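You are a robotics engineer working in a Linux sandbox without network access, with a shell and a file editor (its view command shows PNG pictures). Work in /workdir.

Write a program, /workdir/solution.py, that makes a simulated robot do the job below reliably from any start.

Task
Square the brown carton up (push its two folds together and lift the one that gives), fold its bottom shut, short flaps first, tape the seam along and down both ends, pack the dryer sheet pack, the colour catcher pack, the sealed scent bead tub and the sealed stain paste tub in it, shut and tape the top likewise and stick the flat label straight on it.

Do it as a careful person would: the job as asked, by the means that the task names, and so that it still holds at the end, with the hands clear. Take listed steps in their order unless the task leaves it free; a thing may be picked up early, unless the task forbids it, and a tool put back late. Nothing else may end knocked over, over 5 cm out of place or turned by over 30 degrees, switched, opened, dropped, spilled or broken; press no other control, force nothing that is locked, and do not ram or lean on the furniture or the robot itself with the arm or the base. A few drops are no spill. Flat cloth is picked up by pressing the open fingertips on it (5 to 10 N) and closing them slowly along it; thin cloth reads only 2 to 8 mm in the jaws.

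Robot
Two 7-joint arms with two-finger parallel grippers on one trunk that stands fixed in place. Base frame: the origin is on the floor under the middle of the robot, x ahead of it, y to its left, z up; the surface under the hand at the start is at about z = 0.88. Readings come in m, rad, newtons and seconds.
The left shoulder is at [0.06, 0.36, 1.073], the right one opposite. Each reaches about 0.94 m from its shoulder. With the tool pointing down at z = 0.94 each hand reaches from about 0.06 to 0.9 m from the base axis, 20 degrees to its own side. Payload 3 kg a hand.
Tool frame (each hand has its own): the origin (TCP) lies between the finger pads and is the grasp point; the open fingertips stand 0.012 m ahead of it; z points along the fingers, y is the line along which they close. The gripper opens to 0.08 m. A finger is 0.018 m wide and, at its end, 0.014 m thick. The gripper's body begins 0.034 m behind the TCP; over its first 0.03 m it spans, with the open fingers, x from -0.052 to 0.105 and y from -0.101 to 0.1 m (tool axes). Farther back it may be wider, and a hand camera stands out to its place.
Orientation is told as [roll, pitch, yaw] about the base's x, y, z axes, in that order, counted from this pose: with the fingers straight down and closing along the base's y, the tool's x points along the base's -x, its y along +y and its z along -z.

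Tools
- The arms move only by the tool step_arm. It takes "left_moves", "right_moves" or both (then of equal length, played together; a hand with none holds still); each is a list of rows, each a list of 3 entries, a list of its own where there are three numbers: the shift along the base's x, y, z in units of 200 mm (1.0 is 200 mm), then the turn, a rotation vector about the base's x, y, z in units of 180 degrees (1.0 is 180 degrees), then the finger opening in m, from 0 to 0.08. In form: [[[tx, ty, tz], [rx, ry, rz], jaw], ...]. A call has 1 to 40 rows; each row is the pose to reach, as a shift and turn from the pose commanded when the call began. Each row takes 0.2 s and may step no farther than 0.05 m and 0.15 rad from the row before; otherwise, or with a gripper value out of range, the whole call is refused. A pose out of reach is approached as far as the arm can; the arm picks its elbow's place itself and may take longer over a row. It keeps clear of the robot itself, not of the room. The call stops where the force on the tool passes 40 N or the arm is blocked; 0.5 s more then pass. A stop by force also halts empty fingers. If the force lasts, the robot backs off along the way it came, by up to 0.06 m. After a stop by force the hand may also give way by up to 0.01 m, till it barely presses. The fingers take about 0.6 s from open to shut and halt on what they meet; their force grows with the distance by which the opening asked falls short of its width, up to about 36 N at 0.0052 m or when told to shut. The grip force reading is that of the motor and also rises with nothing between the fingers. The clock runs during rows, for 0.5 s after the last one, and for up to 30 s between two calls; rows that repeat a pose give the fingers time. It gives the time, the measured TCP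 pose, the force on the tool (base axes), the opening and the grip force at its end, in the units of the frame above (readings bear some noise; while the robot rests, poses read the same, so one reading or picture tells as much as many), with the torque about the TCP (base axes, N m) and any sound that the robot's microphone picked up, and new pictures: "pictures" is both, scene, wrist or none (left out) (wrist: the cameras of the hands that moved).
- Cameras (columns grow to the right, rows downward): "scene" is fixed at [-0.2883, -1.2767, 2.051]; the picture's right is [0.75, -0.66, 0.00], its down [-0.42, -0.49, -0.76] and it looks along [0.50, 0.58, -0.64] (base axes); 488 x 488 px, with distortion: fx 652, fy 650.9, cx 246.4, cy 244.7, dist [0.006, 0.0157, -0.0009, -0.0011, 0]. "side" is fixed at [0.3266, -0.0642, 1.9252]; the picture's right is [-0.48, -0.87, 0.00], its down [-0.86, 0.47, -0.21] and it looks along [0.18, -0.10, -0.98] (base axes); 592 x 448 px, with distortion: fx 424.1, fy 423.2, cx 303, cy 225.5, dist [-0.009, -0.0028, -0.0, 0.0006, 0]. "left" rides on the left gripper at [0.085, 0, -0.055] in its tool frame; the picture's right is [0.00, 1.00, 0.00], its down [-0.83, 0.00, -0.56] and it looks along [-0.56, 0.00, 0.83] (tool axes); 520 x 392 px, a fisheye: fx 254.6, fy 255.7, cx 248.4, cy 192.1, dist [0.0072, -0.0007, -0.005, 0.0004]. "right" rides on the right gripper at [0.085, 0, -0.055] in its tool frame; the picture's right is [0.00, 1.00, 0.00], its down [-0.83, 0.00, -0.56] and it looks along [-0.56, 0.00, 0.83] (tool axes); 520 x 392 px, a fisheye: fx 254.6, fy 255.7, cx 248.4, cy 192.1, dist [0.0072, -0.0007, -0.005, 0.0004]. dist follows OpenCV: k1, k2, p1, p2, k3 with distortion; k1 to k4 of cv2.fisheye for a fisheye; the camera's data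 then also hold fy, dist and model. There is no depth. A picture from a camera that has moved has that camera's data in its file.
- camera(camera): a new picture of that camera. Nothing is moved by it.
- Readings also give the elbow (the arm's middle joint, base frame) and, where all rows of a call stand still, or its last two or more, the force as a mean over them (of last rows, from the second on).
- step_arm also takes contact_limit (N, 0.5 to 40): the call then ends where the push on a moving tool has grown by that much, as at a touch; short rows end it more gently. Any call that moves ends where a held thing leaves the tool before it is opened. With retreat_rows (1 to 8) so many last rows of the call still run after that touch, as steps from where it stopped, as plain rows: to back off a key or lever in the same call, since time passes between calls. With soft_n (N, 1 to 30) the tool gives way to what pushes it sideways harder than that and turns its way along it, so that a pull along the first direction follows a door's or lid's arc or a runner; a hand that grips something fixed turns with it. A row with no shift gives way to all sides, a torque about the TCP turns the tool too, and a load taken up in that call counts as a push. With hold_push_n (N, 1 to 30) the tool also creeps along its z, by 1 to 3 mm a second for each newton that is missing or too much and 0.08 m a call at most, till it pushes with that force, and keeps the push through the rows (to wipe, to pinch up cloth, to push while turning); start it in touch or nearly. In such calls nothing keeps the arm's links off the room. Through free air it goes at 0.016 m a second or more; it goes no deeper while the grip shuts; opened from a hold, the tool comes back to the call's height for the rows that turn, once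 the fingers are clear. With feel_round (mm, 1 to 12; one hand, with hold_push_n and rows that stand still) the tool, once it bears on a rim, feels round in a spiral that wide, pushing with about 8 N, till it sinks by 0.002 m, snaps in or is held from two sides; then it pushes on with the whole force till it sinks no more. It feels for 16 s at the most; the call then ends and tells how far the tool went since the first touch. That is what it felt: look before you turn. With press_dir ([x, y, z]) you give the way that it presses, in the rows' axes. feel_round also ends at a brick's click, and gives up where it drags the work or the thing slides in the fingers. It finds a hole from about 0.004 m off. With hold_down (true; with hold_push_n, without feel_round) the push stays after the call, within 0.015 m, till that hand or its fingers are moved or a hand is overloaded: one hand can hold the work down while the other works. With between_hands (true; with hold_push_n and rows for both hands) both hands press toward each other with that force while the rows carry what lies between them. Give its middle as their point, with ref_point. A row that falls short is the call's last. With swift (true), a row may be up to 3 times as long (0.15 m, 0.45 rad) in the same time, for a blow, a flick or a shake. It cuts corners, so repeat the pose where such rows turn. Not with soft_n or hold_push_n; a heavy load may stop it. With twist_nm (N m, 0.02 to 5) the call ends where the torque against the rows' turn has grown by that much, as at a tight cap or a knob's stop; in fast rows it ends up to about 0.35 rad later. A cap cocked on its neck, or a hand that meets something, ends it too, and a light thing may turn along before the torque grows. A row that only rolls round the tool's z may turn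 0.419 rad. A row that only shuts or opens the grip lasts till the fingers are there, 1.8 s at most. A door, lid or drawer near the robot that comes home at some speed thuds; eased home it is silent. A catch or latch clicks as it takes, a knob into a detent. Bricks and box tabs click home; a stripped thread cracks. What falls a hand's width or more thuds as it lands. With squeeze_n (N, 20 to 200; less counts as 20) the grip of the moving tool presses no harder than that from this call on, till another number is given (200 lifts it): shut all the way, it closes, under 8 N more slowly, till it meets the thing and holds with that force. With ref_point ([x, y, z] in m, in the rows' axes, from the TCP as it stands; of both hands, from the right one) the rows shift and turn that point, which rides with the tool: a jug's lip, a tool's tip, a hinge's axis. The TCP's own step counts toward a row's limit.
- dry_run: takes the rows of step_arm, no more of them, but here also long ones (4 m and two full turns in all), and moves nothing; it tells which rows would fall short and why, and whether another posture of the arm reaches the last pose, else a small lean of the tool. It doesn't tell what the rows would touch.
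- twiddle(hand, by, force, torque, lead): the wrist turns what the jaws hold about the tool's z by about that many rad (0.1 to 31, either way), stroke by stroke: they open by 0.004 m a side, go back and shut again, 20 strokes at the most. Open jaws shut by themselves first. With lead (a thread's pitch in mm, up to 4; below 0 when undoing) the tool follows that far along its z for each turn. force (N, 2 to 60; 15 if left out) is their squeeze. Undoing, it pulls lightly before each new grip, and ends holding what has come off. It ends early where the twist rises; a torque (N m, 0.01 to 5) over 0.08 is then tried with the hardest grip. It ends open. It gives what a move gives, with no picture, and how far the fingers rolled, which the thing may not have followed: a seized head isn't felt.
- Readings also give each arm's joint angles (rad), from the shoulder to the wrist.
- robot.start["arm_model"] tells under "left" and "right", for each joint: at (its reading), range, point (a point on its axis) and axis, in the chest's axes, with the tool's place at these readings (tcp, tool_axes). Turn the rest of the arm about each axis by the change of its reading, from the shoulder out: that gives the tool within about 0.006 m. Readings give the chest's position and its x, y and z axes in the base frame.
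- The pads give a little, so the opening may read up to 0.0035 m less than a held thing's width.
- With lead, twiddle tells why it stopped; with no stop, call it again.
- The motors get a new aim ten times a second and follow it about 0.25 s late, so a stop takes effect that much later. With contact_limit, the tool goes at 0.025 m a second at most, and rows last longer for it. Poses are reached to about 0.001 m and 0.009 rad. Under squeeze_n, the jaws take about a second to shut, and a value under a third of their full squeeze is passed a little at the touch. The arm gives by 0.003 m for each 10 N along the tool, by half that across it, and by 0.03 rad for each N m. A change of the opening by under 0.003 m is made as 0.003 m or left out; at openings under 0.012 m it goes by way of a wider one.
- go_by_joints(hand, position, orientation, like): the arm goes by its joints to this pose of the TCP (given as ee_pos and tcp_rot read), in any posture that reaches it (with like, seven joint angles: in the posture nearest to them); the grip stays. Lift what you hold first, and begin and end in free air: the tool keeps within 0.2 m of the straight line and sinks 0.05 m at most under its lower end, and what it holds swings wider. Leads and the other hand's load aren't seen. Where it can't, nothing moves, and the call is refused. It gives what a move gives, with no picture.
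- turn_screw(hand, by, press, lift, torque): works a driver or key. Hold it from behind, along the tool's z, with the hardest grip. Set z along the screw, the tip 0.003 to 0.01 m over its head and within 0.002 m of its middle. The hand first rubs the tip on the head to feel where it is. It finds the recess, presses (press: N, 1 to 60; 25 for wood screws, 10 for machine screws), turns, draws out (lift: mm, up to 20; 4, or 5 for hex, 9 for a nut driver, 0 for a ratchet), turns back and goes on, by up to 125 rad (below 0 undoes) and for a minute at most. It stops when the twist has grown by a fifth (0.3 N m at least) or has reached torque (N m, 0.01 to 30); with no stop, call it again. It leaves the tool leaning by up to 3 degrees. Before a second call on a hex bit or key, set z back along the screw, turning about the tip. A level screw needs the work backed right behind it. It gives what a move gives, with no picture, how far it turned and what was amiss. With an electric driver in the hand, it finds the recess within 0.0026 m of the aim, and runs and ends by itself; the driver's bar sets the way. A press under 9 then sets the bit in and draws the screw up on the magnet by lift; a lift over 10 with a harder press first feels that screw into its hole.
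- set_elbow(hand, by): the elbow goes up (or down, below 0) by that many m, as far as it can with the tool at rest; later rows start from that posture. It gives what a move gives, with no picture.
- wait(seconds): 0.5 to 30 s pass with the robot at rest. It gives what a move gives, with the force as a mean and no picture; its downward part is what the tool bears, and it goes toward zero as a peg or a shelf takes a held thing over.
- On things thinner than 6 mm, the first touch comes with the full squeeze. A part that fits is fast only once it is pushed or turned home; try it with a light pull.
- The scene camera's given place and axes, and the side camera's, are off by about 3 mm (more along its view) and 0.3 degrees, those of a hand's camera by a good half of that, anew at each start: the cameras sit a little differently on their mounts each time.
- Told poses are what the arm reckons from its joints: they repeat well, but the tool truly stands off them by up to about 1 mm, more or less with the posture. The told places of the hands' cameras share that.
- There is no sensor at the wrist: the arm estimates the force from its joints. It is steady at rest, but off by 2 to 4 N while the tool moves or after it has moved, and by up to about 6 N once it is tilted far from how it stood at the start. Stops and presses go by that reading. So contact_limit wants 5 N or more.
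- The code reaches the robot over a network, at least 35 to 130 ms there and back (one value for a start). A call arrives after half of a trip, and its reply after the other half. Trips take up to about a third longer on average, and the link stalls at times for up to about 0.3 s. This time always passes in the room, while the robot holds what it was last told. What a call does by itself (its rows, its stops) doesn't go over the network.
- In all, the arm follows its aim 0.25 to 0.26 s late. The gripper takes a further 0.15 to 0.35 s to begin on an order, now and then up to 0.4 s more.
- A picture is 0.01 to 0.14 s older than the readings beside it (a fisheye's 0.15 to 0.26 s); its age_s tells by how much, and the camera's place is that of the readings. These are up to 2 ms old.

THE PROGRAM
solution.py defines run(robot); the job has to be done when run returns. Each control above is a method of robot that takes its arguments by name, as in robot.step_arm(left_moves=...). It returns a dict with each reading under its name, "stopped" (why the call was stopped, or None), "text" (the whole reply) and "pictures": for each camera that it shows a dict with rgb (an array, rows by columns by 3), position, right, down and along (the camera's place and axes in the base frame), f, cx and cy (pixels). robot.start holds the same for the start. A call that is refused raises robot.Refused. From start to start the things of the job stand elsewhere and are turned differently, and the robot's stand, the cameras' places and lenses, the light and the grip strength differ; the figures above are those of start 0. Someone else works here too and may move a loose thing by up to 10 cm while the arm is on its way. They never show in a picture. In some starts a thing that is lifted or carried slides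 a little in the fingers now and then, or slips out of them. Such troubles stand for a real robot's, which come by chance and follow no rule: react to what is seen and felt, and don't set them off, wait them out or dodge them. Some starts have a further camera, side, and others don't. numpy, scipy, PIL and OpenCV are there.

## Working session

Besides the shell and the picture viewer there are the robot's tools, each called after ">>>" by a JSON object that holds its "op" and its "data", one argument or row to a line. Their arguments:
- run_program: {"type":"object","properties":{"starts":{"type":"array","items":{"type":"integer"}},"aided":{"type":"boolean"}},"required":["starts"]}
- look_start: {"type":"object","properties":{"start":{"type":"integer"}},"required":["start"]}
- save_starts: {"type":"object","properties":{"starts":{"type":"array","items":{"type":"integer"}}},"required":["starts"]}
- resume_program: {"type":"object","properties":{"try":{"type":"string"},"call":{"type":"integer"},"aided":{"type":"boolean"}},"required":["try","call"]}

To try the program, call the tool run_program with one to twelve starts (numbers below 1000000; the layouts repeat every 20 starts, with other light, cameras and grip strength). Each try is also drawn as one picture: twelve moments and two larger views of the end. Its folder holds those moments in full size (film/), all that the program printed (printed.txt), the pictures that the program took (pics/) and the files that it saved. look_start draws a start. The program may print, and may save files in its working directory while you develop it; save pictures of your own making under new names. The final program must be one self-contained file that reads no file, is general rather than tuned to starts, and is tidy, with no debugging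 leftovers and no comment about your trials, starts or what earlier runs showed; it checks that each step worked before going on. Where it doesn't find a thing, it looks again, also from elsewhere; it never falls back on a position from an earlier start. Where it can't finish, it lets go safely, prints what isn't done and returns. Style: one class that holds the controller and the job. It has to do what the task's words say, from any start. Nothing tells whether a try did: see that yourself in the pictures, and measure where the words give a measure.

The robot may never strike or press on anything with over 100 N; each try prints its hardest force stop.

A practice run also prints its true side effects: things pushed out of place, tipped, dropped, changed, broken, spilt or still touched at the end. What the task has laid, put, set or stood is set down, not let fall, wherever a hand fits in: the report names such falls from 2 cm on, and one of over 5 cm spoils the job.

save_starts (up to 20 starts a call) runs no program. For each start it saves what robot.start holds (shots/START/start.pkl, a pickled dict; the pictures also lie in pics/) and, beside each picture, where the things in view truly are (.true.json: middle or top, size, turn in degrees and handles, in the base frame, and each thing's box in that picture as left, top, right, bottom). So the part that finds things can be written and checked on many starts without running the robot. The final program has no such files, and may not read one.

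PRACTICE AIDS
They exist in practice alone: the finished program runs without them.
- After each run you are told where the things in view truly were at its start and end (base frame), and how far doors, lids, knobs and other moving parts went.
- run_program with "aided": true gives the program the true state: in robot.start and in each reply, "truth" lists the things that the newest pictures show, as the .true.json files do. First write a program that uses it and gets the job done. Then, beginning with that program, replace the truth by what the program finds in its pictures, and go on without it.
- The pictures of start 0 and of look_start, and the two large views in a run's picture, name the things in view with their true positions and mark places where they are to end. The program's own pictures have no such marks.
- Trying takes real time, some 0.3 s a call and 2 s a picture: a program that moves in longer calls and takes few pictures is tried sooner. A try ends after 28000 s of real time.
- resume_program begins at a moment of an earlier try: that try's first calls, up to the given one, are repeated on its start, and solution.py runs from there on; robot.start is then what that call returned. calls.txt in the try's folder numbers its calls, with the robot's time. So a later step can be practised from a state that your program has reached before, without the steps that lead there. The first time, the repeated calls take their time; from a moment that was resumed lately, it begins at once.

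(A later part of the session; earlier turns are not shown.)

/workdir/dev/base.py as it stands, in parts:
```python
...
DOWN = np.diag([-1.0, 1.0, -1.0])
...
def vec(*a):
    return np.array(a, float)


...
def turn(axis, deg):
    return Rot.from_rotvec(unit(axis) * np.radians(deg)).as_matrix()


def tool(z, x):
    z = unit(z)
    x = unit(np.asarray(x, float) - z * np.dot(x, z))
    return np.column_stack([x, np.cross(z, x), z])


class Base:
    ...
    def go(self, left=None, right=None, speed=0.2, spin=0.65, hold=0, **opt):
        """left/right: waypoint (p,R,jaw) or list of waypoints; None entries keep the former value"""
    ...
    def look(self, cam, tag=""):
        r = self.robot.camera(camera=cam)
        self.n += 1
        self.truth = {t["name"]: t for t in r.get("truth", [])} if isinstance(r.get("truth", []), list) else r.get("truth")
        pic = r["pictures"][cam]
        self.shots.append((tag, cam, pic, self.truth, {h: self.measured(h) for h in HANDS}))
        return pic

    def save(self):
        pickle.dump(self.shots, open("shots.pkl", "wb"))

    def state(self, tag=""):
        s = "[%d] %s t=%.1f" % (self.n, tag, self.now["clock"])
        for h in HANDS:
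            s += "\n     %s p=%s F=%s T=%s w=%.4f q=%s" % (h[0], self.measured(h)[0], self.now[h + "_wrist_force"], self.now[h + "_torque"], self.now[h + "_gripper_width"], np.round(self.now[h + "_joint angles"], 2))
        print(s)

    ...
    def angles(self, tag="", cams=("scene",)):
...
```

View /workdir/start0/pics/000_scene.png

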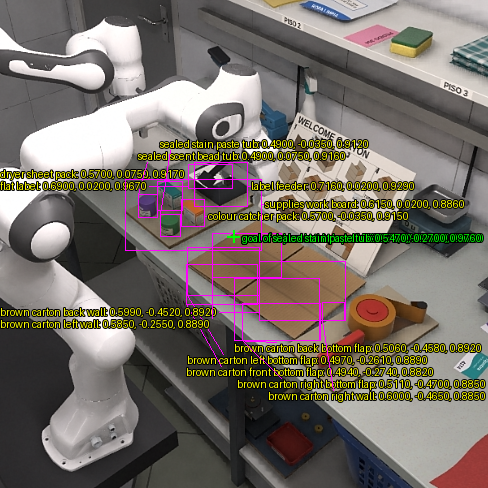

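View /workdir/start0/pics/000_side.png

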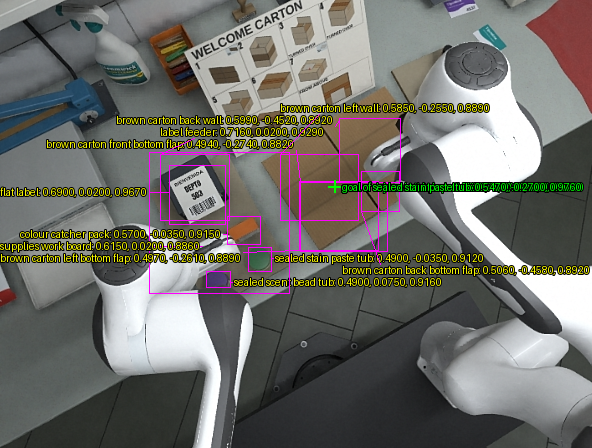

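```bash
cd /workdir && for f in dev/e2.py dev/e3.py dev/e4.py dev/e5.py mont.py ortho.py showtruth.py; do echo "=== $f"; cat $f; done; cat shots/11/pics/*scene.true.json | python3 -c "
import json,sys
d=json.load(sys.stdin)
for t in (d if isinstance(d,list) else d.get('things',d)): print(t)"
```

```text
=== dev/e2.py

def run(robot):
    c = Base(robot)
    T = {t["name"]: t for t in robot.start["truth"]}
    b = T["brown carton"]
    u = turn(Z, b["yaw"]) @ X      # towards the right fold
    w = np.cross(Z, u)             # towards the top flaps
    O = vec(*b["centre"][:2], 0.88) - 0.105 * u
    P = O + 0.21 * u
    try:
        RL = turn(w, 16) @ tool(-Z, u)
        RR = turn(w, 0) @ tool(-Z, -u)
        c.go(left=(O - 0.02 * u + 0.12 * Z, RL, 0.04), right=(P + 0.225 * u + 0.12 * Z, RR, 0.04))
        c.go(left=(O - 0.016 * u + 0.04 * Z, RL), right=(P + 0.225 * u + 0.04 * Z, RR))
        c.go(left=(O - 0.016 * u + 0.016 * Z,), right=(P + 0.225 * u + 0.014 * Z,), contact_limit=10)
        c.state("down")
        O = O + 0.024 * u
        P = P + 0.024 * u
        c.go(left=[(O - 0.010 * u + 0.016 * Z,), (O - 0.010 * u + 0.014 * Z, tool(-Z, u))], contact_limit=10)
        c.angles("shoved")
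        c.go(right=(P + 0.183 * u + 0.014 * Z,), contact_limit=7, speed=0.01)
        c.state("touch")
        r = np.dot(c.aim["right"][0] - P, u) - 0.185
        print(r)
        for a0, a1 in ((2, 10), (10, 20), (20, 29)):
            c.go(right=[(P + (0.185 * np.cos(np.radians(a)) + r - 0.002) * u + (0.185 * np.sin(np.radians(a)) + 0.008 - 0.012*min(1,a/30)) * Z,) for a in np.arange(a0 + 1, a1 + 0.1, 2)])
            c.angles("arc%d" % a1)
        p = c.aim["right"][0]
        c.go(right=(p + 0.012 * u,))
        c.angles("rel")
    finally:
        c.save()
=== dev/e3.py

def run(robot):
    c = Base(robot)
    c.jaw = {"left": 0.04, "right": 0.04}
    try:
        u = turn(Z, -89) @ X; w = np.cross(Z, u)
        p = c.aim["right"][0]
        for k in range(1,4):
            c.go(right=(p + 0.02 * k * u - 0.012 * k * Z,), speed=0.04)
            c.angles("rel")
        c.now = robot.wait(seconds=10)
        c.angles("rel", ("scene", "side"))
    finally:
        c.save()
=== dev/e4.py

def run(robot):
    c = Base(robot)
    try:
        c.go(right=(vec(0.5, -0.66, 1.1), DOWN), left=(vec(0.55, -0.2, 1.0), turn(X, -15) @ tool(-Z, Y), 0.06))
        c.look("right")
        g = c.truth["red tape gun"]; print(g)
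        G = turn(Z, g["yaw"])
        hp = np.array(g["handles"][0]) + G @ vec(0.042, 0, 0)
        c.go(right=[(hp + 0.06 * Z, G @ DOWN, 0.05)], left=(vec(0.55, -0.2, 0.912),))
        c.go(left=(vec(0.55, -0.2, 0.895),), contact_limit=8)
        c.go(left=(None,), hold=5, hold_push_n=15, hold_down=True)
        c.go(right=(hp,), speed=0.08, hold=2)
        c.state("before")
        c.go(right=(None, None, 0.0), hold=3)
        c.look("right", "grip")
        c.go(right=(hp + 0.1 * Z,), speed=0.08, hold=3)
        c.state("lifted"); c.look("right", "lifted"); print(c.truth.get("red tape gun"))
        grip = vec(-0.192, 0.034, 0)
        def pose(p, phi):
            Gm = turn(Y, -phi) @ np.column_stack([-Z, X, -Y])
            return (p + Gm @ grip, Gm @ DOWN)
        y = -0.36
        c.go(right=[(hp + 0.25 * Z,), pose(vec(0.62, y, 0.96), 20)])
        c.state("over"); c.look("right", "over"); print(c.truth.get("red tape gun")); c.look("left", "over"); c.look("scene")
        c.go(right=pose(vec(0.62, y, 0.93), 20))
        c.go(right=pose(vec(0.62, y, 0.90), 20), contact_limit=5)
        c.state("touch"); c.look("left", "touch")
        p = c.aim["right"][0]
        for k in range(1, 6):
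            c.go(right=(p - 0.02 * k * X,), speed=0.03)
            c.state("pull")
            if k % 2: c.look("left", "pull")
        c.look("scene"); c.look("right")
    finally:
        c.save()
=== dev/e5.py

def run(robot):
    c = Base(robot)
    try:
        grip = vec(-0.192, 0.034, 0)
        def pose(p, phi):
            Gm = turn(Y, -phi) @ np.column_stack([-Z, X, -Y])
            return (p + Gm @ grip, Gm @ DOWN)
        def st(t): print(t, c.measured("right")[0], c.now["right_wrist_force"], c.now["right_torque"], c.now["right_gripper_width"])
        c.go(left=[(vec(0.55, -0.2, 1.0),), (vec(0.5, 0.05, 1.1), tool(-Z, Y), 0.08)], right=pose(vec(0.55, -0.25, 1.08), 20))
        for eye in (vec(0.0, 0.12, 0.0), vec(0.08, 0.09, -0.03), vec(-0.08, 0.09, -0.03)):
            p = vec(0.55, -0.25, 1.08)
            c.go(left=c.camera_pose(p + eye, p, Z))
            c.look("left", "nose")
        c.go(left=c.camera_pose(vec(0.5, 0.0, 1.05), vec(0.53, -0.25, 0.87), Z))
        for y, phi, z, x0, x1 in ((-0.222, 10, 0.902, 0.545, 0.47), (-0.33, 0, 0.905, 0.48, 0.56), (-0.40, -42, 0.902, 0.56, 0.48)):
            c.go(right=[pose(vec(x0, y, 0.95), phi), pose(vec(x0, y, 0.915), phi)])
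            c.go(right=pose(vec(x0, y, z), phi), speed=0.02, hold=5); st("press")
            for k in range(1, 3):
                c.go(right=pose(vec(x0 + (x1 - x0) * k / 2, y, z), phi), speed=0.03); st("pull")
            c.go(right=pose(vec(x1, y, 0.92), phi), speed=0.03); st("up")
            c.look("left", str(phi))
    finally:
        c.save()
=== mont.py
import sys,pickle,cv2,numpy as np,glob
run=sys.argv[1]
d=sorted(glob.glob(f'runs/{run}*'))[-1]
S=pickle.load(open(d+'/shots.pkl','rb'))
idx=eval(sys.argv[2]) if len(sys.argv)>2 and sys.argv[2]!='all' else range(len(S))
cols=int(sys.argv[3]) if len(sys.argv)>3 else 3
W=int(sys.argv[4]) if len(sys.argv)>4 else 520
ims=[]
for i in idx:
    if i>=len(S): break
    tag,cam,pic=S[i][:3]
    im=pic['rgb'][:,:,::-1]
    s=min(W/im.shape[1],W*0.77/im.shape[0])
    im=cv2.resize(im,None,fx=s,fy=s,interpolation=cv2.INTER_CUBIC if s>1 else cv2.INTER_AREA)
    c=np.zeros((int(W*0.77)+1,W+1,3),np.uint8); c[:im.shape[0],:im.shape[1]]=im
    cv2.putText(c,f'{i} {tag} {cam}',(3,14),0,0.5,(0,255,255),1)
    ims.append(c)
while len(ims)%cols: ims.append(np.zeros_like(ims[0]))
cv2.imwrite('v/m.png',np.vstack([np.hstack(ims[i:i+cols]) for i in range(0,len(ims),cols)]))
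=== ortho.py
import numpy as np,cv2,pickle
def project(pic,P):
    d=np.asarray(P,float)-pic['position']
    x,y,z=d@pic['right'],d@pic['down'],d@pic['along']
    k=pic['dist']
    if pic['model']=='fisheye':
        r=np.hypot(x,y)+1e-12; t=np.arctan2(r,z)
        s=t*(1+k[0]*t**2+k[1]*t**4+k[2]*t**6+k[3]*t**8)/r
        a,b=x*s,y*s
    else:
        a,b=x/z,y/z; r2=a*a+b*b; s=1+k[0]*r2+k[1]*r2*r2+k[4]*r2**3
        a,b=a*s+2*k[2]*a*b+k[3]*(r2+2*a*a),b*s+k[2]*(r2+2*b*b)+2*k[3]*a*b
    return np.stack([pic['f']*a+pic['cx'],pic['fy']*b+pic['cy']],-1)
def ortho(pic,x0,x1,y0,y1,z,res):
    xs=np.arange(x1,x0,-res); ys=np.arange(y1,y0,-res)
    Xg,Yg=np.meshgrid(xs,ys,indexing='ij')
    uv=project(pic,np.stack([Xg,Yg,np.full_like(Xg,z)],-1)).astype(np.float32)
    return cv2.remap(np.ascontiguousarray(pic['rgb'][:,:,::-1]),uv[...,0],uv[...,1],cv2.INTER_CUBIC)
=== showtruth.py
import json,sys,glob
for s in range(20):
    th={}
    for f in glob.glob(f'shots/{s}/pics/*.true.json'):
        for t in json.load(open(f))['things']:
            th[t['name']]=t
    print('--',s)
    for n,t in th.items():
        if s>0 and ('flap' in n or 'wall' in n): continue
        print('  ',n,{k:v for k,v in t.items() if k not in('name','box')})
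{'name': 'brown carton', 'centre': [0.553, -0.233, 0.882], 'size': [0.21, 0.091, 0.004], 'yaw': -89.0, 'tilt': 0, 'foot_top_z': [0.88, 0.883]}
{'name': 'dryer sheet pack', 'centre': [0.52, 0.075, 0.917], 'size': [0.075, 0.036, 0.05], 'yaw': -90.0, 'tilt': 0, 'foot_top_z': [0.892, 0.942], 'box': [139, 210, 172, 246]}
{'name': 'brown carton inside', 'top': [0.513, -0.234, 0.976], 'size': [0.198, 0.173], 'yaw': -89.0}
{'name': 'colour catcher pack', 'centre': [0.52, -0.035, 0.915], 'size': [0.07, 0.032, 0.046], 'yaw': -90.0, 'tilt': 0, 'foot_top_z': [0.892, 0.938], 'box': [171, 230, 203, 266]}
{'name': 'sealed scent bead tub', 'centre': [0.44, 0.075, 0.916], 'size': [0.049, 0.049, 0.048], 'yaw': -90.0, 'tilt': 0, 'foot_top_z': [0.892, 0.94], 'box': [113, 227, 138, 257]}
{'name': 'sealed stain paste tub', 'centre': [0.44, -0.035, 0.912], 'size': [0.053, 0.053, 0.04], 'yaw': -90.0, 'tilt': 0, 'foot_top_z': [0.892, 0.932], 'box': [143, 250, 170, 280]}
{'name': 'flat label', 'centre': [0.64, 0.02, 0.967], 'size': [0.091, 0.114, 0.0], 'yaw': -90.0, 'tilt': 0, 'foot_top_z': [0.966, 0.968], 'box': [179, 184, 242, 215]}
{'name': 'label feeder', 'centre': [0.666, 0.02, 0.929], 'size': [0.12, 0.118, 0.075], 'yaw': -90.0, 'tilt': 0, 'foot_top_z': [0.892, 0.967], 'box': [185, 180, 255, 240]}
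{'name': 'supplies work board', 'centre': [0.565, 0.02, 0.886], 'size': [0.22, 0.34, 0.012], 'yaw': -90.0, 'tilt': 0, 'foot_top_z': [0.88, 0.892], 'box': [97, 208, 273, 297]}
{'name': 'brown carton back bottom flap', 'centre': [0.464, -0.42, 0.892], 'handles': [[0.427, -0.455, 0.892]], 'moves': 'turns', 'axis': [0.02, -1.0, 0.0], 'pivot': [0.511, -0.419, 0.892], 'now': 0.0, 'shut_open': [90.0, 0.0], 'box': [246, 321, 377, 416]}
{'name': 'brown carton back wall', 'centre': [0.557, -0.418, 0.892], 'moves': 'turns', 'axis': [-1.0, -0.02, 0.0], 'pivot': [0.559, -0.523, 0.89], 'now': 178.0, 'shut_open': [90.0, 0.0], 'box': [280, 297, 408, 382]}
{'name': 'brown carton right bottom flap', 'centre': [0.469, -0.433, 0.885], 'handles': [[0.429, -0.404, 0.884]], 'moves': 'turns', 'axis': [-0.02, 1.0, -0.03], 'pivot': [0.516, -0.432, 0.885], 'now': -0.0, 'shut_open': [90.0, 0.0], 'box': [258, 357, 377, 416]}
{'name': 'brown carton right wall', 'centre': [0.557, -0.431, 0.885], 'moves': 'turns', 'axis': [-1.0, -0.02, 0.0], 'pivot': [0.555, -0.338, 0.883], 'now': 2.0, 'shut_open': [90.0, 0.0], 'box': [379, 354, 406, 382]}
{'name': 'brown carton back top flap', 'centre': [0.65, -0.416, 0.892], 'handles': [[0.688, -0.415, 0.892]], 'moves': 'turns', 'axis': [-0.02, 1.0, 0.0], 'pivot': [0.603, -0.417, 0.892], 'now': 0.0, 'shut_open': [90.0, 0.0], 'box': [312, 277, 431, 350]}
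{'name': 'brown carton right top flap', 'centre': [0.646, -0.429, 0.885], 'handles': [[0.684, -0.428, 0.885]], 'moves': 'turns', 'axis': [0.02, -1.0, 0.03], 'pivot': [0.599, -0.43, 0.885], 'now': -0.0, 'shut_open': [90.0, 0.0], 'box': [406, 327, 430, 351]}
{'name': 'brown carton front bottom flap', 'centre': [0.46, -0.235, 0.882], 'handles': [[0.421, -0.202, 0.882]], 'moves': 'turns', 'axis': [-0.02, 1.0, 0.0], 'pivot': [0.507, -0.234, 0.882], 'now': 0.0, 'shut_open': [90.0, 0.0], 'box': [177, 302, 278, 358]}
```

```bash
cd /workdir && for r in 007 008 009 010; do echo "== $r"; cat runs/${r}_start11/printed.txt | cut -c1-260 | tail -22; done; ls runs/009_start11
```

```text
== 007
[3] down t=8.5
     l p=[ 0.5506 -0.1125  0.8962] F=[-1.3, -0.2, 1.5] T=[-0.12, -0.27, 0.08] w=0.0400 q=[ 1.49  1.   -0.97  1.41  0.59  1.3   2.08]
     r p=[ 0.5588 -0.5627  0.8932] F=[0.6, -1.2, -0.3] T=[0.24, 0.15, -0.03] w=0.0400 q=[-0.32  0.24 -0.07  2.26  0.02  0.64  1.15]
[5] shoved [0.553, -0.257, 0.882] -89.0 0 {'lw': 2.0, 'bw': 178.0, 'lBf': 0.0, 'ltf': 0.0, 'rBf': -0.0, 'fBf': 0.0, 'ftf': 0.0} F [-1.7, 0.6, 1.7] [0.0, -2.5, 0.6]
   [6] stopped in row 9 (right hand): the force on the tool changed by as much as was asked; the commanded pose now lies on the row's line, as far along as the tool got
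[6] touch t=13.7
     l p=[ 0.5521 -0.1394  0.8945] F=[-2.3, -0.2, 1.9] T=[-0.07, -0.16, -0.02] w=0.0400 q=[ 1.55  1.02 -1.05  1.51  0.92  1.17  1.92]
     r p=[ 0.5577 -0.5514  0.8938] F=[0.1, -1.0, -1.5] T=[-0.01, 0.07, -0.04] w=0.0400 q=[-0.3   0.23 -0.06  2.28  0.02  0.63  1.18]
0.004433532448050198
[8] arc10 [0.555, -0.251, 0.886] -89.0 2 {'lw': 2.0, 'bw': 178.0, 'lBf': 0.0, 'ltf': 0.0, 'rBf': -0.0, 'fBf': 0.0, 'bBf': 0.0} F [-2.5, 3.7, 1.1] [-2.3, -6.5, -1.1]
[10] arc20 [0.556, -0.249, 0.894] -89.0 7 {'lw': 2.0, 'bw': 178.0, 'lBf': 0.0, 'ltf': 0.0, 'rBf': -0.0, 'fBf': 0.0, 'ftf': 0.0} F [-3.6, 8.5, 1.4] [1.2, -12.9, 0.1]
[12] arc29 [0.556, -0.243, 0.901] -90.0 11 {'lw': 2.1, 'bw': 178.0, 'lBf': 0.0, 'ltf': 0.0, 'rBf': -0.0, 'fBf': 0.0, 'ftf': 0.0, 'bBf': 0.0, 'btf': 0.0} F [-4.4, 18.9, 2.6] [-0.1, -23.6, 2.6]
[14] rel [0.556, -0.248, 0.9] -89.0 10 {'lw': 2.1, 'bw': 177.9, 'lBf': 0.0, 'ltf': 0.0, 'rBf': -0.0, 'fBf': 0.0, 'ftf': 0.0, 'bBf': 0.0} F [-1.5, 9.9, 1.9] [0.5, -8.3, -0.2]
== 008
[2] push0 [0.556, -0.248, 0.894] -89.0 7 {'lw': 2.0, 'bw': 178.0, 'lBf': 0.0, 'ltf': 0.0, 'rBf': -0.0, 'fBf': 0.0, 'ftf': 0.0, 'bBf': 0.0} F [-3.7, 10.5, 1.8] [1.3, -15.6, 0.7]
[4] push1 [0.556, -0.247, 0.894] -89.0 7 {'lw': 2.0, 'bw': 178.0, 'lBf': 0.0, 'ltf': 0.0, 'rBf': -0.0, 'fBf': 0.0, 'ftf': 0.0, 'bBf': 0.0} F [-3.3, 11.5, 2.1] [-0.2, -16.7, 0.8]
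[6] push2 [0.556, -0.247, 0.894] -89.0 7 {'lw': 2.0, 'bw': 178.0, 'lBf': 0.0, 'ltf': 0.0, 'rBf': -0.0, 'fBf': 0.0, 'ftf': 0.0, 'bBf': 0.0} F [-4.0, 12.2, 2.6] [0.0, -18.3, 0.5]
[8] push3 [0.556, -0.246, 0.894] -89.0 7 {'lw': 2.0, 'bw': 178.0, 'lBf': 0.0, 'ltf': 0.0, 'rBf': -0.0, 'fBf': 0.0, 'ftf': 0.0, 'bBf': 0.0} F [-3.5, 14.2, 2.3] [1.8, -20.4, 1.3]
[10] push4 [0.557, -0.247, 0.882] -89.0 0 {'lw': 17.1, 'bw': 162.9, 'lBf': -0.0, 'ltf': -0.0, 'rBf': -0.0, 'bBf': 0.0, 'fBf': 0.0, 'ftf': 0.0} F [-2.2, 15.1, 2.5] [0.0, -16.1, 2.0]
[12] push5 [0.557, -0.247, 0.882] -89.0 0 {'lw': 18.0, 'bw': 162.1, 'lBf': -0.0, 'ltf': -0.0, 'rBf': -0.0, 'bBf': 0.0, 'fBf': 0.0, 'ftf': 0.0} F [-2.4, 14.5, 2.6] [1.4, -16.8, 1.9]
[14] push6 [0.557, -0.246, 0.882] -89.0 0 {'lw': 18.0, 'bw': 162.0, 'lBf': -0.0, 'ltf': -0.0, 'rBf': -0.0, 'bBf': 0.0, 'fBf': 0.0, 'ftf': 0.0} F [-2.0, 15.3, 2.8] [1.4, -20.5, 2.6]
[16] push7 [0.557, -0.246, 0.882] -89.0 0 {'lw': 18.1, 'bw': 161.9, 'lBf': -0.0, 'ltf': -0.0, 'rBf': -0.0, 'bBf': 0.0, 'fBf': 0.0, 'ftf': 0.0} F [-1.9, 16.9, 3.0] [0.9, -21.3, 3.9]
[18] push8 [0.557, -0.245, 0.882] -89.0 0 {'lw': 18.3, 'bw': 161.7, 'lBf': -0.0, 'ltf': -0.0, 'rBf': -0.0, 'bBf': 0.0, 'fBf': 0.0, 'ftf': 0.0} F [-2.1, 17.9, 2.8] [1.4, -22.4, 4.0]
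[20] push9 [0.557, -0.244, 0.882] -89.0 0 {'lw': 18.3, 'bw': 161.7, 'lBf': -0.0, 'ltf': -0.0, 'rBf': -0.0, 'bBf': 0.0, 'fBf': 0.0, 'ftf': 0.0} F [-2.0, 19.6, 3.2] [1.2, -25.4, 5.6]
[22] push10 [0.557, -0.244, 0.882] -89.0 0 {'lw': 18.4, 'bw': 161.6, 'lBf': -0.0, 'ltf': -0.0, 'rBf': -0.0, 'bBf': 0.0, 'fBf': 0.0, 'ftf': 0.0} F [-2.1, 20.3, 3.1] [0.9, -27.3, 6.2]
[24] push11 [0.558, -0.243, 0.882] -89.0 0 {'lw': 18.4, 'bw': 161.7, 'lBf': -0.0, 'ltf': -0.0, 'rBf': -0.0, 'bBf': 0.0, 'fBf': 0.0, 'ftf': 0.0} F [-1.9, 22.5, 4.1] [2.0, -30.5, 7.2]
[24]  t=27.4
     l p=[ 0.5556 -0.1292  0.8945] F=[-1.9, 22.5, 4.1] T=[0.28, -0.31, -0.21] w=0.0400 q=[ 1.55  1.01 -1.06  1.52  0.91  1.17  1.91]
     r p=[ 0.559  -0.5329  0.9427] F=[2.0, -30.5, 7.2] T=[0.28, 0.3, 0.06] w=0.0400 q=[-0.27  0.12 -0.06  2.28  0.    0.73  1.23]
== 009
[2] arc30 [0.559, -0.286, 0.882] -89.0 0 {'lw': 28.4, 'bw': 151.6, 'lBf': -0.0, 'ltf': -0.0, 'rBf': -0.0, 'bBf': 0.0, 'fBf': 0.0} F [-0.6, 15.6, -0.4] [1.2, -12.2, 2.5]
[4] arc45 [0.56, -0.327, 0.884] -89.0 1 {'lw': 46.0, 'rw': 46.0, 'bw': 134.0, 'lBf': -0.0, 'ltf': -0.0, 'rBf': -0.0, 'bBf': 0.0, 'btf': 0.0} F [-1.0, 17.5, -1.7] [1.5, -15.5, 8.8]
[6] arc60 [0.558, -0.334, 0.888] -89.0 2 {'rw': 66.9, 'lw': 66.9, 'bw': 113.1, 'rBf': -0.1, 'lBf': 0.0, 'ltf': 0.0, 'fBf': 0.2, 'btf': 0.1, 'ftf': 0.1} F [-0.6, 1.1, -0.8] [0.3, -3.7, 0.7]
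[8] rel [0.558, -0.335, 0.889] -89.0 1 {'rw': 54.9, 'lw': 54.9, 'bw': 125.1, 'rBf': -0.1, 'lBf': 0.0, 'ltf': 0.0, 'btf': 0.1, 'fBf': 0.2, 'bBf': 0.1} F [-0.6, 0.5, -1.3] [-1.7, -3.0, -1.2]
[10] rel [0.558, -0.335, 0.886] -89.0 2 {'lw': 42.9, 'bw': 137.1, 'rBf': -0.1, 'lBf': 0.0, 'ltf': 0.0, 'btf': 0.1, 'bBf': 0.1} F [-0.6, 0.0, -0.4] [-0.5, 0.3, -0.8]
[11] rel [0.558, -0.334, 0.886] -89.0 2 {'lw': 42.9, 'bw': 137.1, 'rBf': -0.1, 'lBf': 0.0, 'ltf': 0.0, 'btf': 0.1, 'bBf': 0.1} F [-0.5, 0.5, -0.7] [-0.2, -0.4, -0.6]
[11]  t=35.3
     l p=[ 0.5543 -0.2156  0.8969] F=[-0.5, 0.5, -0.7] T=[0.05, 0.13, 0.02] w=0.0400 q=[ 1.41  0.88 -0.78  1.57  1.45  0.86  1.54]
     r p=[ 0.5634 -0.5902  0.9972] F=[-0.2, -0.4, -0.6] T=[-0.19, 0.07, -0.01] w=0.0400 q=[-0.32  0.1  -0.11  2.14  0.02  0.91  1.11]
== 010
[2] rel [0.558, -0.334, 0.886] -89.0 2 {'lw': 30.9, 'bw': 149.1, 'lBf': 0.0, 'ltf': 0.0, 'rBf': -0.1, 'bBf': 0.1, 'btf': 0.1} F [-0.5, -0.1, -0.3] [0.8, -3.4, 0.1]
[4] rel [0.558, -0.334, 0.886] -89.0 2 {'lw': 20.0, 'bw': 160.0, 'lBf': 0.0, 'ltf': 0.0, 'rBf': -0.1, 'fBf': 0.3, 'ftf': 0.1} F [-0.8, 0.3, -0.5] [-0.1, -1.0, -0.4]
[6] rel [0.558, -0.334, 0.886] -89.0 2 {'lw': 16.3, 'lBf': 0.0, 'ltf': 0.0, 'bw': 163.7, 'fBf': 0.3, 'ftf': 0.1, 'rBf': -0.1} F [-0.3, -0.5, -0.5] [-0.5, 0.3, -2.7]
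[8] rel [0.558, -0.334, 0.886] -89.0 2 {'lw': 16.1, 'lBf': 0.0, 'ltf': 0.0, 'bw': 163.9, 'fBf': 0.3, 'ftf': 0.1, 'rBf': -0.1} F [-0.5, -0.6, -0.5] [-0.2, -0.3, -2.7]
calls.txt
film
film.png
pics
printed.txt
shots.pkl
solution.py
```

```bash
cd /workdir && cat > dev/e6.py <<'EOF'

def run(robot):
    c = Base(robot)
    T = {t["name"]: t for t in robot.start["truth"]}
    b = T["brown carton"]
    off = vec(*T["supplies work board"]["centre"]) - vec(0.615, 0.02, 0.886)
    u = turn(Z, b["yaw"]) @ X
    mid = vec(*b["centre"][:2], 0.88) + (0.1975 - 0.105) * u
    goal = vec(0.55, -0.32, 0.88) + off
    try:
        R0 = tool(-Z, np.cross(u, Z))
        c.go(right=[(mid + 0.15 * Z, R0, 0.08), (mid + 0.035 * Z,)], left=(vec(0.5, 0.05, 1.15) + off, tool(-Z, Y), 0.05))
        c.go(right=(mid + 0.01 * Z,), contact_limit=8)
        c.state("pressed")
        z = c.aim["right"][0][2]
        c.go(right=(vec(*goal[:2], z), DOWN), speed=0.05, spin=0.3, hold_push_n=8)
        c.state("dragged")
        c.go(right=(goal + 0.1 * Z,))
        c.angles("dragged")
        b = c.truth["brown carton"]
        u = turn(Z, b["yaw"]) @ X; w = np.cross(Z, u)
        O = vec(*b["centre"][:2], 0.88) - 0.105 * u
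        Q = O + 0.395 * u
        RL = turn(w, 12) @ tool(-Z, -u)
        RR = tool(-Z, -u)
        c.go(left=(O - 0.02 * u + 0.12 * Z, RL, 0.05), right=(Q + 0.02 * u + 0.1 * Z, RR, 0.05))
        c.go(left=(O - 0.018 * u + 0.04 * Z,), right=(Q + 0.018 * u + 0.04 * Z,))
        c.go(left=(O - 0.017 * u + 0.016 * Z,), right=(Q + 0.018 * u + 0.014 * Z,), contact_limit=10)
        c.state("down"); c.look("left"); c.look("right")
        def hands(a, press, shift=0.0, tl=0.0, tr=0.0, dz=0.0):
            r = np.radians(a)
            o = O - shift * u + 0.21 * np.sin(r) * Z
            q = O - shift * u + (0.21 * np.cos(r) + 0.185) * u
            return ((o - (0.0095 - press / 2) * u + (0.014 - 0.022 * min(1, a / 60)) * Z, turn(w, tl) @ tool(-Z, -u)),
                    (q + (0.0095 - press / 2 + 0.008 * np.sin(np.radians(tr))) * u + (0.014 + 0.004 * np.sin(np.radians(tr)) + dz) * Z, turn(w, tr) @ tool(-Z, -u)))
        def arc(*ws, **k):
            hs = [hands(*x) for x in ws]
            c.go(left=[h[0] for h in hs], right=[h[1] for h in hs], **k)
            c.angles("arc%s" % (ws[-1],))
        arc((0.4, 0.004, 0, 12), speed=0.02)
        arc((0.4, 0.012, 0, 12), speed=0.02)
        arc((4, 0.016, 0, 6), speed=0.03)
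        arc((8, 0.018, 0, 0), speed=0.03)
        arc((14, 0.018, 0, 0), speed=0.03)
        c.look("left"); c.look("right")
    finally:
        c.save()
EOF
cat dev/base.py dev/e6.py > solution.py
```

```text
(no output)
```

>>> {"op": "run_program", "data": {
  "starts": [11],
  "aided": true
}}

```text
start 11: the program ran to its end; ended at 21 s after 22 calls; force stops 0; side effects: welcome is still touched; welcome back is still touched; welcome left is still touched; picture: runs/015_start11/film.png
truly, at the start (base frame, m): brown carton middle [0.553, -0.233, 0.882], turned -89.0 degrees; dryer sheet pack middle [0.52, 0.075, 0.917], turned -90.0 degrees; brown carton inside top [0.513, -0.234, 0.976], turned -89.0 degrees; colour catcher pack middle [0.52, -0.035, 0.915], turned -90.0 degrees; sealed scent bead tub middle [0.44, 0.075, 0.916], turned -90.0 degrees; sealed stain paste tub middle [0.44, -0.035, 0.912], turned -90.0 degrees; flat label middle [0.64, 0.02, 0.967], turned -90.0 degrees; label feeder middle [0.666, 0.02, 0.929], turned -90.0 degrees; supplies work board middle [0.565, 0.02, 0.886], turned -90.0 degrees; brown carton back bottom flap middle [0.464, -0.42, 0.892], turned to 0.0 degrees (shut 90.0, open 0.0); brown carton back wall middle [0.557, -0.418, 0.892], turned to 178.0 degrees (shut 90.0, open 0.0); brown carton right bottom flap middle [0.469, -0.433, 0.885], turned to -0.0 degrees (shut 90.0, open 0.0); brown carton right wall middle [0.557, -0.431, 0.885], turned to 2.0 degrees (shut 90.0, open 0.0); brown carton back top flap middle [0.65, -0.416, 0.892], turned to 0.0 degrees (shut 90.0, open 0.0); brown carton right top flap middle [0.646, -0.429, 0.885], turned to -0.0 degrees (shut 90.0, open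 0.0); brown carton front bottom flap middle [0.46, -0.235, 0.882], turned to 0.0 degrees (shut 90.0, open 0.0)
truly, at the end (base frame, m): brown carton middle [0.504, -0.224, 0.904], turned -90.0 degrees; dryer sheet pack middle [0.52, 0.075, 0.917], turned -90.0 degrees; brown carton inside top [0.464, -0.244, 0.996], turned -90.0 degrees; colour catcher pack middle [0.52, -0.035, 0.915], turned -90.0 degrees; sealed scent bead tub middle [0.44, 0.075, 0.916], turned -90.0 degrees; sealed stain paste tub middle [0.44, -0.035, 0.912], turned -90.0 degrees; flat label middle [0.64, 0.02, 0.967], turned -90.0 degrees; brown carton left wall middle [0.504, -0.214, 0.933], turned to 14.3 degrees (shut 90.0, open 0.0); brown carton back wall middle [0.503, -0.41, 0.914], turned to 165.7 degrees (shut 90.0, open 0.0); brown carton right bottom flap middle [0.414, -0.419, 0.885], turned to -0.0 degrees (shut 90.0, open 0.0); brown carton left bottom flap middle [0.415, -0.214, 0.933], turned to 0.0 degrees (shut 90.0, open 0.0); brown carton left top flap middle [0.593, -0.215, 0.933], turned to 0.0 degrees (shut 90.0, open 0.0); brown carton back bottom flap middle [0.411, -0.409, 0.914], turned to 0.0 degrees (shut 90.0, open 0.0); brown carton back top flap middle [0.596, -0.41, 0.914], turned to 0.0 degrees (shut 90.0, open 0.0); brown carton front bottom flap middle [0.411, -0.224, 0.904], turned to 0.0 degrees (shut 90.0, open 0.0); brown carton front top flap middle [0.597, -0.225, 0.904], turned to 0.1 degrees (shut 90.0, open 0.0)
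truly, parts that move: brown carton back bottom flap turns from 90 (shut) to 0 (open) degrees: 0 at the start, 0 to 0 on the way, 0 at the end; brown carton back wall turns from 90 (shut) to 0 (open) degrees: 178 at the start, 165.7 to 178 on the way, 165.7 at the end; brown carton right bottom flap turns from 90 (shut) to 0 (open) degrees: -0 at the start, -0 to -0 on the way, -0 at the end; brown carton right wall turns from 90 (shut) to 0 (open) degrees: 2 at the start, 2 to 2 on the way, 2 at the end; brown carton back top flap turns from 90 (shut) to 0 (open) degrees: 0 at the start, 0 to 0 on the way, 0 at the end; brown carton right top flap turns from 90 (shut) to 0 (open) degrees: -0 at the start, -0 to -0 on the way, -0 at the end; brown carton front bottom flap turns from 90 (shut) to 0 (open) degrees: 0 at the start, 0 to 0 on the way, 0 at the end; brown carton left wall turns from 90 (shut) to 0 (open) degrees: 2 at the start, 2 to 14.3 on the way, 14.3 at the end
   [2] stopped in row 1 (right hand): the force on the tool changed by as much as was asked; the commanded pose now lies on the row's line, as far along as the tool got
[2] pressed t=5.2
     l p=[0.4495 0.0501 1.1501] F=[-1.3, -0.2, 0.1] T=[-0.14, -0.14, 0.03] w=0.0499 q=[ 0.56 -0.2   0.1   2.09  0.02  1.25 -0.92]
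     r p=[ 0.5545 -0.3263  0.9059] F=[-0.5, 1.1, -0.1] T=[-0.13, 0.11, -0.03] w=0.0801 q=[-0.02  0.11  0.08  2.41 -0.01  0.62  0.06]
[3] dragged t=7.0
     l p=[0.4495 0.0502 1.1501] F=[-1.0, 0.8, 0.2] T=[-0.18, -0.06, 0.13] w=0.0499 q=[ 0.56 -0.2   0.1   2.09  0.02  1.25 -0.92]
     r p=[ 0.5016 -0.3196  0.9058] F=[2.0, -1.9, 6.1] T=[0.21, -0.08, 0.05] w=0.0801 q=[-0.   -0.02  0.09  2.59 -0.02  0.57  0.11]
[5] dragged [0.502, -0.227, 0.882] -90.0 0 {'bw': 178.0, 'lw': 2.0, 'rw': 2.0, 'bBf': 0.0, 'btf': 0.0, 'fBf': 0.0, 'lBf': 0.0, 'rBf': -0.0, 'ftf': 0.0} F [-1.0, -0.2, 0.4] [0.3, -0.5, 0.9]
[8] down t=14.1
     l p=[ 0.5016 -0.1043  0.8957] F=[-1.0, 0.6, 2.7] T=[-0.28, -0.17, 0.11] w=0.0499 q=[ 0.7   0.57  0.17  1.7  -0.27  1.05 -0.57]
     r p=[ 0.5009 -0.5348  0.8927] F=[-0.6, -1.9, 4.7] T=[0.13, 0.3, -0.02] w=0.0502 q=[-0.32  0.09 -0.06  2.48  0.02  0.56  1.17]
[12] arc(0.4, 0.004, 0, 12) [0.502, -0.227, 0.882] -90.0 0 {'lw': 2.0, 'bw': 178.0, 'lBf': 0.0, 'ltf': 0.0, 'rBf': -0.0, 'fBf': 0.0, 'bBf': 0.0, 'ftf': 0.0, 'btf': 0.0} F [-1.3, 1.7, 1.4] [0.1, -8.5, 6.6]
[14] arc(0.4, 0.012, 0, 12) [0.503, -0.226, 0.882] -90.0 0 {'lw': 2.0, 'bw': 178.0, 'rBf': -0.0, 'lBf': 0.0, 'ltf': 0.0, 'bBf': 0.0, 'fBf': 0.0, 'ftf': 0.0, 'btf': 0.0} F [-2.7, 9.1, 3.9] [1.4, -12.9, 4.9]
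[16] arc(4, 0.016, 0, 6) [0.503, -0.226, 0.887] -90.0 3 {'lw': 4.6, 'bw': 175.4, 'rBf': -0.0, 'lBf': 0.0, 'ltf': 0.0, 'bBf': 0.0, 'fBf': 0.0, 'ftf': 0.1, 'btf': 0.0} F [0.1, 13.8, -1.4] [1.5, -20.8, 4.1]
[18] arc(8, 0.018, 0, 0) [0.504, -0.226, 0.894] -90.0 7 {'lw': 8.8, 'bw': 171.2, 'rBf': -0.0, 'lBf': 0.0, 'ltf': 0.0, 'bBf': 0.0, 'fBf': 0.0, 'ftf': 0.1, 'btf': 0.0} F [-2.5, 19.7, 0.2] [2.8, -25.6, 2.0]
[20] arc(14, 0.018, 0, 0) [0.504, -0.224, 0.904] -90.0 12 {'lw': 14.3, 'bw': 165.7, 'rBf': -0.0, 'lBf': 0.0, 'ltf': 0.0, 'bBf': 0.0, 'btf': 0.0, 'fBf': 0.0, 'ftf': 0.1} F [0.3, 22.4, 1.3] [1.0, -26.6, 1.3]
```

```bash
cd /workdir && cat > dev/e7.py <<'EOF'

def run(robot):
    c = Base(robot)
    c.jaw = {"left": 0.05, "right": 0.05}
    try:
        u = -Y; w = X
        O = vec(0.502, -0.227, 0.88) - 0.105 * u
        def hands(a, press, shift=0.0, tl=0.0, tr=0.0, dz=0.0):
            r = np.radians(a)
            o = O - shift * u + 0.21 * np.sin(r) * Z
            q = O - shift * u + (0.21 * np.cos(r) + 0.185) * u
            return ((o - (0.0095 - press / 2) * u + (0.014 - 0.018 * min(1, a / 60)) * Z, turn(w, tl) @ tool(-Z, -u)),
                    (q + (0.0095 - press / 2 + 0.008 * np.sin(np.radians(tr))) * u + (0.016 + 0.004 * np.sin(np.radians(tr)) + dz) * Z, turn(w, tr) @ tool(-Z, -u)))
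        def arc(*ws, **k):
            hs = [hands(*x) for x in ws]
            c.go(left=[h[0] for h in hs], right=[h[1] for h in hs], **k)
            c.angles("arc%s" % (ws[-1],))
        arc((20, 0.006, 0, 0, 5), (30, 0.004, 0, 0, 15), speed=0.06)
        arc((40, 0.002, 0, 0, 25), (50, 0.002, 0, 0, 35), speed=0.06)
        arc((60, 0.0, -0.03, 0, 42), (70, 0.0, -0.06, 0, 46), speed=0.06)
        c.look("left"); c.look("right")
        P = O + 0.06 * u + 0.21 * np.cos(np.radians(70)) * u
        c.go(right=[(P + 0.26 * u + 0.12 * Z,), (P + 0.26 * u + 0.2 * Z, tool(-Z, -u))])
        def L(a):
            r = np.radians(a)
            return (P - (0.21 * np.cos(r) + 0.011) * u + (0.21 * np.sin(r) - 0.004) * Z,)
        c.go(left=[L(80), L(90)], speed=0.05); c.angles("90")
        c.go(left=[L(85)], speed=0.05, hold=5); c.angles("85")
        c.go(left=[L(90), L(95)], speed=0.05, hold=5); c.angles("95")
        c.go(left=[L(100)], speed=0.05, hold=5); c.angles("100")
        c.go(left=[L(90)], speed=0.05, hold=5); c.angles("90")
        c.look("left"); c.look("right")
    finally:
        c.save()
EOF
cat dev/base.py dev/e7.py > solution.py
```

```text
(no output)
```

>>> {"op": "resume_program", "data": {
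  "try": "015_start11",
  "call": 22,
  "aided": true
}}

```text
start 11: the program ran to its end; ended at 41 s after 21 calls; force stops 0; side effects: none; picture: runs/016_start11/film.png
truly, at the start (base frame, m): brown carton middle [0.553, -0.233, 0.882], turned -89.0 degrees; dryer sheet pack middle [0.52, 0.075, 0.917], turned -90.0 degrees; brown carton inside top [0.513, -0.234, 0.976], turned -89.0 degrees; colour catcher pack middle [0.52, -0.035, 0.915], turned -90.0 degrees; sealed scent bead tub middle [0.44, 0.075, 0.916], turned -90.0 degrees; sealed stain paste tub middle [0.44, -0.035, 0.912], turned -90.0 degrees; flat label middle [0.64, 0.02, 0.967], turned -90.0 degrees; label feeder middle [0.666, 0.02, 0.929], turned -90.0 degrees; supplies work board middle [0.565, 0.02, 0.886], turned -90.0 degrees; brown carton back bottom flap middle [0.464, -0.42, 0.892], turned to 0.0 degrees (shut 90.0, open 0.0); brown carton back wall middle [0.557, -0.418, 0.892], turned to 178.0 degrees (shut 90.0, open 0.0); brown carton right bottom flap middle [0.469, -0.433, 0.885], turned to -0.0 degrees (shut 90.0, open 0.0); brown carton right wall middle [0.557, -0.431, 0.885], turned to 2.0 degrees (shut 90.0, open 0.0); brown carton back top flap middle [0.65, -0.416, 0.892], turned to 0.0 degrees (shut 90.0, open 0.0); brown carton right top flap middle [0.646, -0.429, 0.885], turned to -0.0 degrees (shut 90.0, open 0.0); brown carton front bottom flap middle [0.46, -0.235, 0.882], turned to 0.0 degrees (shut 90.0, open 0.0)
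truly, at the end (base frame, m): brown carton middle [0.489, -0.257, 0.882], turned -88.0 degrees; dryer sheet pack middle [0.52, 0.075, 0.917], turned -90.0 degrees; brown carton inside top [0.449, -0.258, 0.976], turned -88.0 degrees; colour catcher pack middle [0.52, -0.035, 0.915], turned -90.0 degrees; sealed scent bead tub middle [0.44, 0.075, 0.916], turned -90.0 degrees; sealed stain paste tub middle [0.44, -0.035, 0.912], turned -90.0 degrees; flat label middle [0.64, 0.02, 0.967], turned -90.0 degrees; brown carton back wall middle [0.495, -0.434, 0.939], turned to 163.2 degrees (shut 90.0, open 0.0); brown carton left wall middle [0.488, -0.24, 0.912], turned to 16.8 degrees (shut 90.0, open 0.0); brown carton right wall middle [0.496, -0.451, 0.909], turned to 16.8 degrees (shut 90.0, open 0.0); brown carton back top flap middle [0.588, -0.431, 0.939], turned to -0.2 degrees (shut 90.0, open 0.0); brown carton back bottom flap middle [0.403, -0.437, 0.939], turned to 0.7 degrees (shut 90.0, open 0.0); brown carton left top flap middle [0.577, -0.237, 0.912], turned to 0.4 degrees (shut 90.0, open 0.0); brown carton right top flap middle [0.584, -0.447, 0.909], turned to 1.0 degrees (shut 90.0, open 0.0); brown carton right bottom flap middle [0.407, -0.454, 0.909], turned to 0.2 degrees (shut 90.0, open 0.0); brown carton left bottom flap middle [0.399, -0.243, 0.912], turned to 0.6 degrees (shut 90.0, open 0.0)
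truly, parts that move: brown carton back bottom flap turns from 90 (shut) to 0 (open) degrees: 0 at the start, 0 to 0.7 on the way, 0.7 at the end; brown carton back wall turns from 90 (shut) to 0 (open) degrees: 178 at the start, 103 to 178 on the way, 163.2 at the end; brown carton right bottom flap turns from 90 (shut) to 0 (open) degrees: -0 at the start, -0 to 0.3 on the way, 0.2 at the end; brown carton right wall turns from 90 (shut) to 0 (open) degrees: 2 at the start, 2 to 77 on the way, 16.8 at the end; brown carton back top flap turns from 90 (shut) to 0 (open) degrees: 0 at the start, -0.2 to 0 on the way, -0.2 at the end; brown carton right top flap turns from 90 (shut) to 0 (open) degrees: -0 at the start, -0 to 1 on the way, 1 at the end; brown carton front bottom flap turns from 90 (shut) to 0 (open) degrees: 0 at the start, 0 to 0 on the way, 0 at the end; brown carton left wall turns from 90 (shut) to 0 (open) degrees: 2 at the start, 2 to 77 on the way, 16.8 at the end
[2] arc(30, 0.004, 0, 0, 15) [0.504, -0.213, 0.932] -90.0 29 {'lw': 32.9, 'bw': 147.1, 'rBf': -0.0, 'lBf': 0.0, 'ltf': 0.0, 'bBf': 0.0, 'btf': 0.0, 'fBf': 0.0, 'ftf': 0.1} F [-0.4, 23.5, 9.6] [1.0, -30.4, -0.2]
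[4] arc(50, 0.002, 0, 0, 35) [0.503, -0.193, 0.96] -90.0 48 {'lw': 53.8, 'bw': 126.2, 'rBf': -0.0, 'lBf': 0.0, 'ltf': 0.0, 'bBf': 0.0, 'btf': 0.0, 'fBf': 0.0, 'ftf': 0.1} F [-2.4, 19.2, 17.5] [-1.2, -30.8, 0.7]
   SHORT left 0.012967185798366468
[6] arc(70, 0.0, -0.06, 0, 46) [0.503, -0.226, 0.978] -90.0 66 {'rw': 76.9, 'lw': 76.9, 'rBf': -0.0, 'bw': 103.1, 'lBf': 0.0, 'ltf': 0.0, 'fBf': 0.0, 'ftf': 0.1, 'bBf': 0.0} F [-0.6, 14.6, 19.1] [-0.3, -8.0, 0.2]
[11] 90 [0.489, -0.257, 0.882] -88.0 0 {'bw': 163.2, 'lw': 16.8, 'rw': 16.8, 'btf': -0.2, 'ltf': 0.4, 'bBf': 0.7, 'lBf': 0.6, 'rtf': 1.0, 'rBf': 0.2} F [-2.0, 2.6, 0.3] [0.4, -0.9, -1.0]
   SHORT left 0.012608955088075387
[13] 85 [0.489, -0.257, 0.882] -88.0 0 {'bw': 163.2, 'lw': 16.8, 'rw': 16.8, 'btf': -0.2, 'ltf': 0.4, 'bBf': 0.7, 'lBf': 0.6, 'rtf': 1.0, 'rBf': 0.2} F [-0.3, -0.7, 0.1] [0.6, -0.7, -1.4]
[15] 95 [0.489, -0.257, 0.882] -88.0 0 {'bw': 163.2, 'lw': 16.8, 'rw': 16.8, 'btf': -0.2, 'bBf': 0.7, 'ltf': 0.4, 'rtf': 1.0, 'rBf': 0.2, 'lBf': 0.6} F [0.1, 1.1, 1.3] [0.7, -0.3, -1.7]
[17] 100 [0.489, -0.257, 0.882] -88.0 0 {'bw': 163.2, 'lw': 16.8, 'rw': 16.8, 'btf': -0.2, 'bBf': 0.7, 'ltf': 0.4, 'rtf': 1.0, 'rBf': 0.2, 'lBf': 0.6} F [-0.4, -0.3, 1.0] [-0.2, 0.1, 0.6]
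[19] 90 [0.489, -0.257, 0.882] -88.0 0 {'bw': 163.2, 'lw': 16.8, 'rw': 16.8, 'btf': -0.2, 'bBf': 0.7, 'ltf': 0.4, 'rtf': 1.0, 'rBf': 0.2, 'lBf': 0.6} F [0.3, 0.4, -0.4] [0.2, -2.2, -1.0]
```

```bash
cd /workdir && python3 mont.py 016 "[0,1,2,3,4,5]" 3 520
```

```text
(no output)
```

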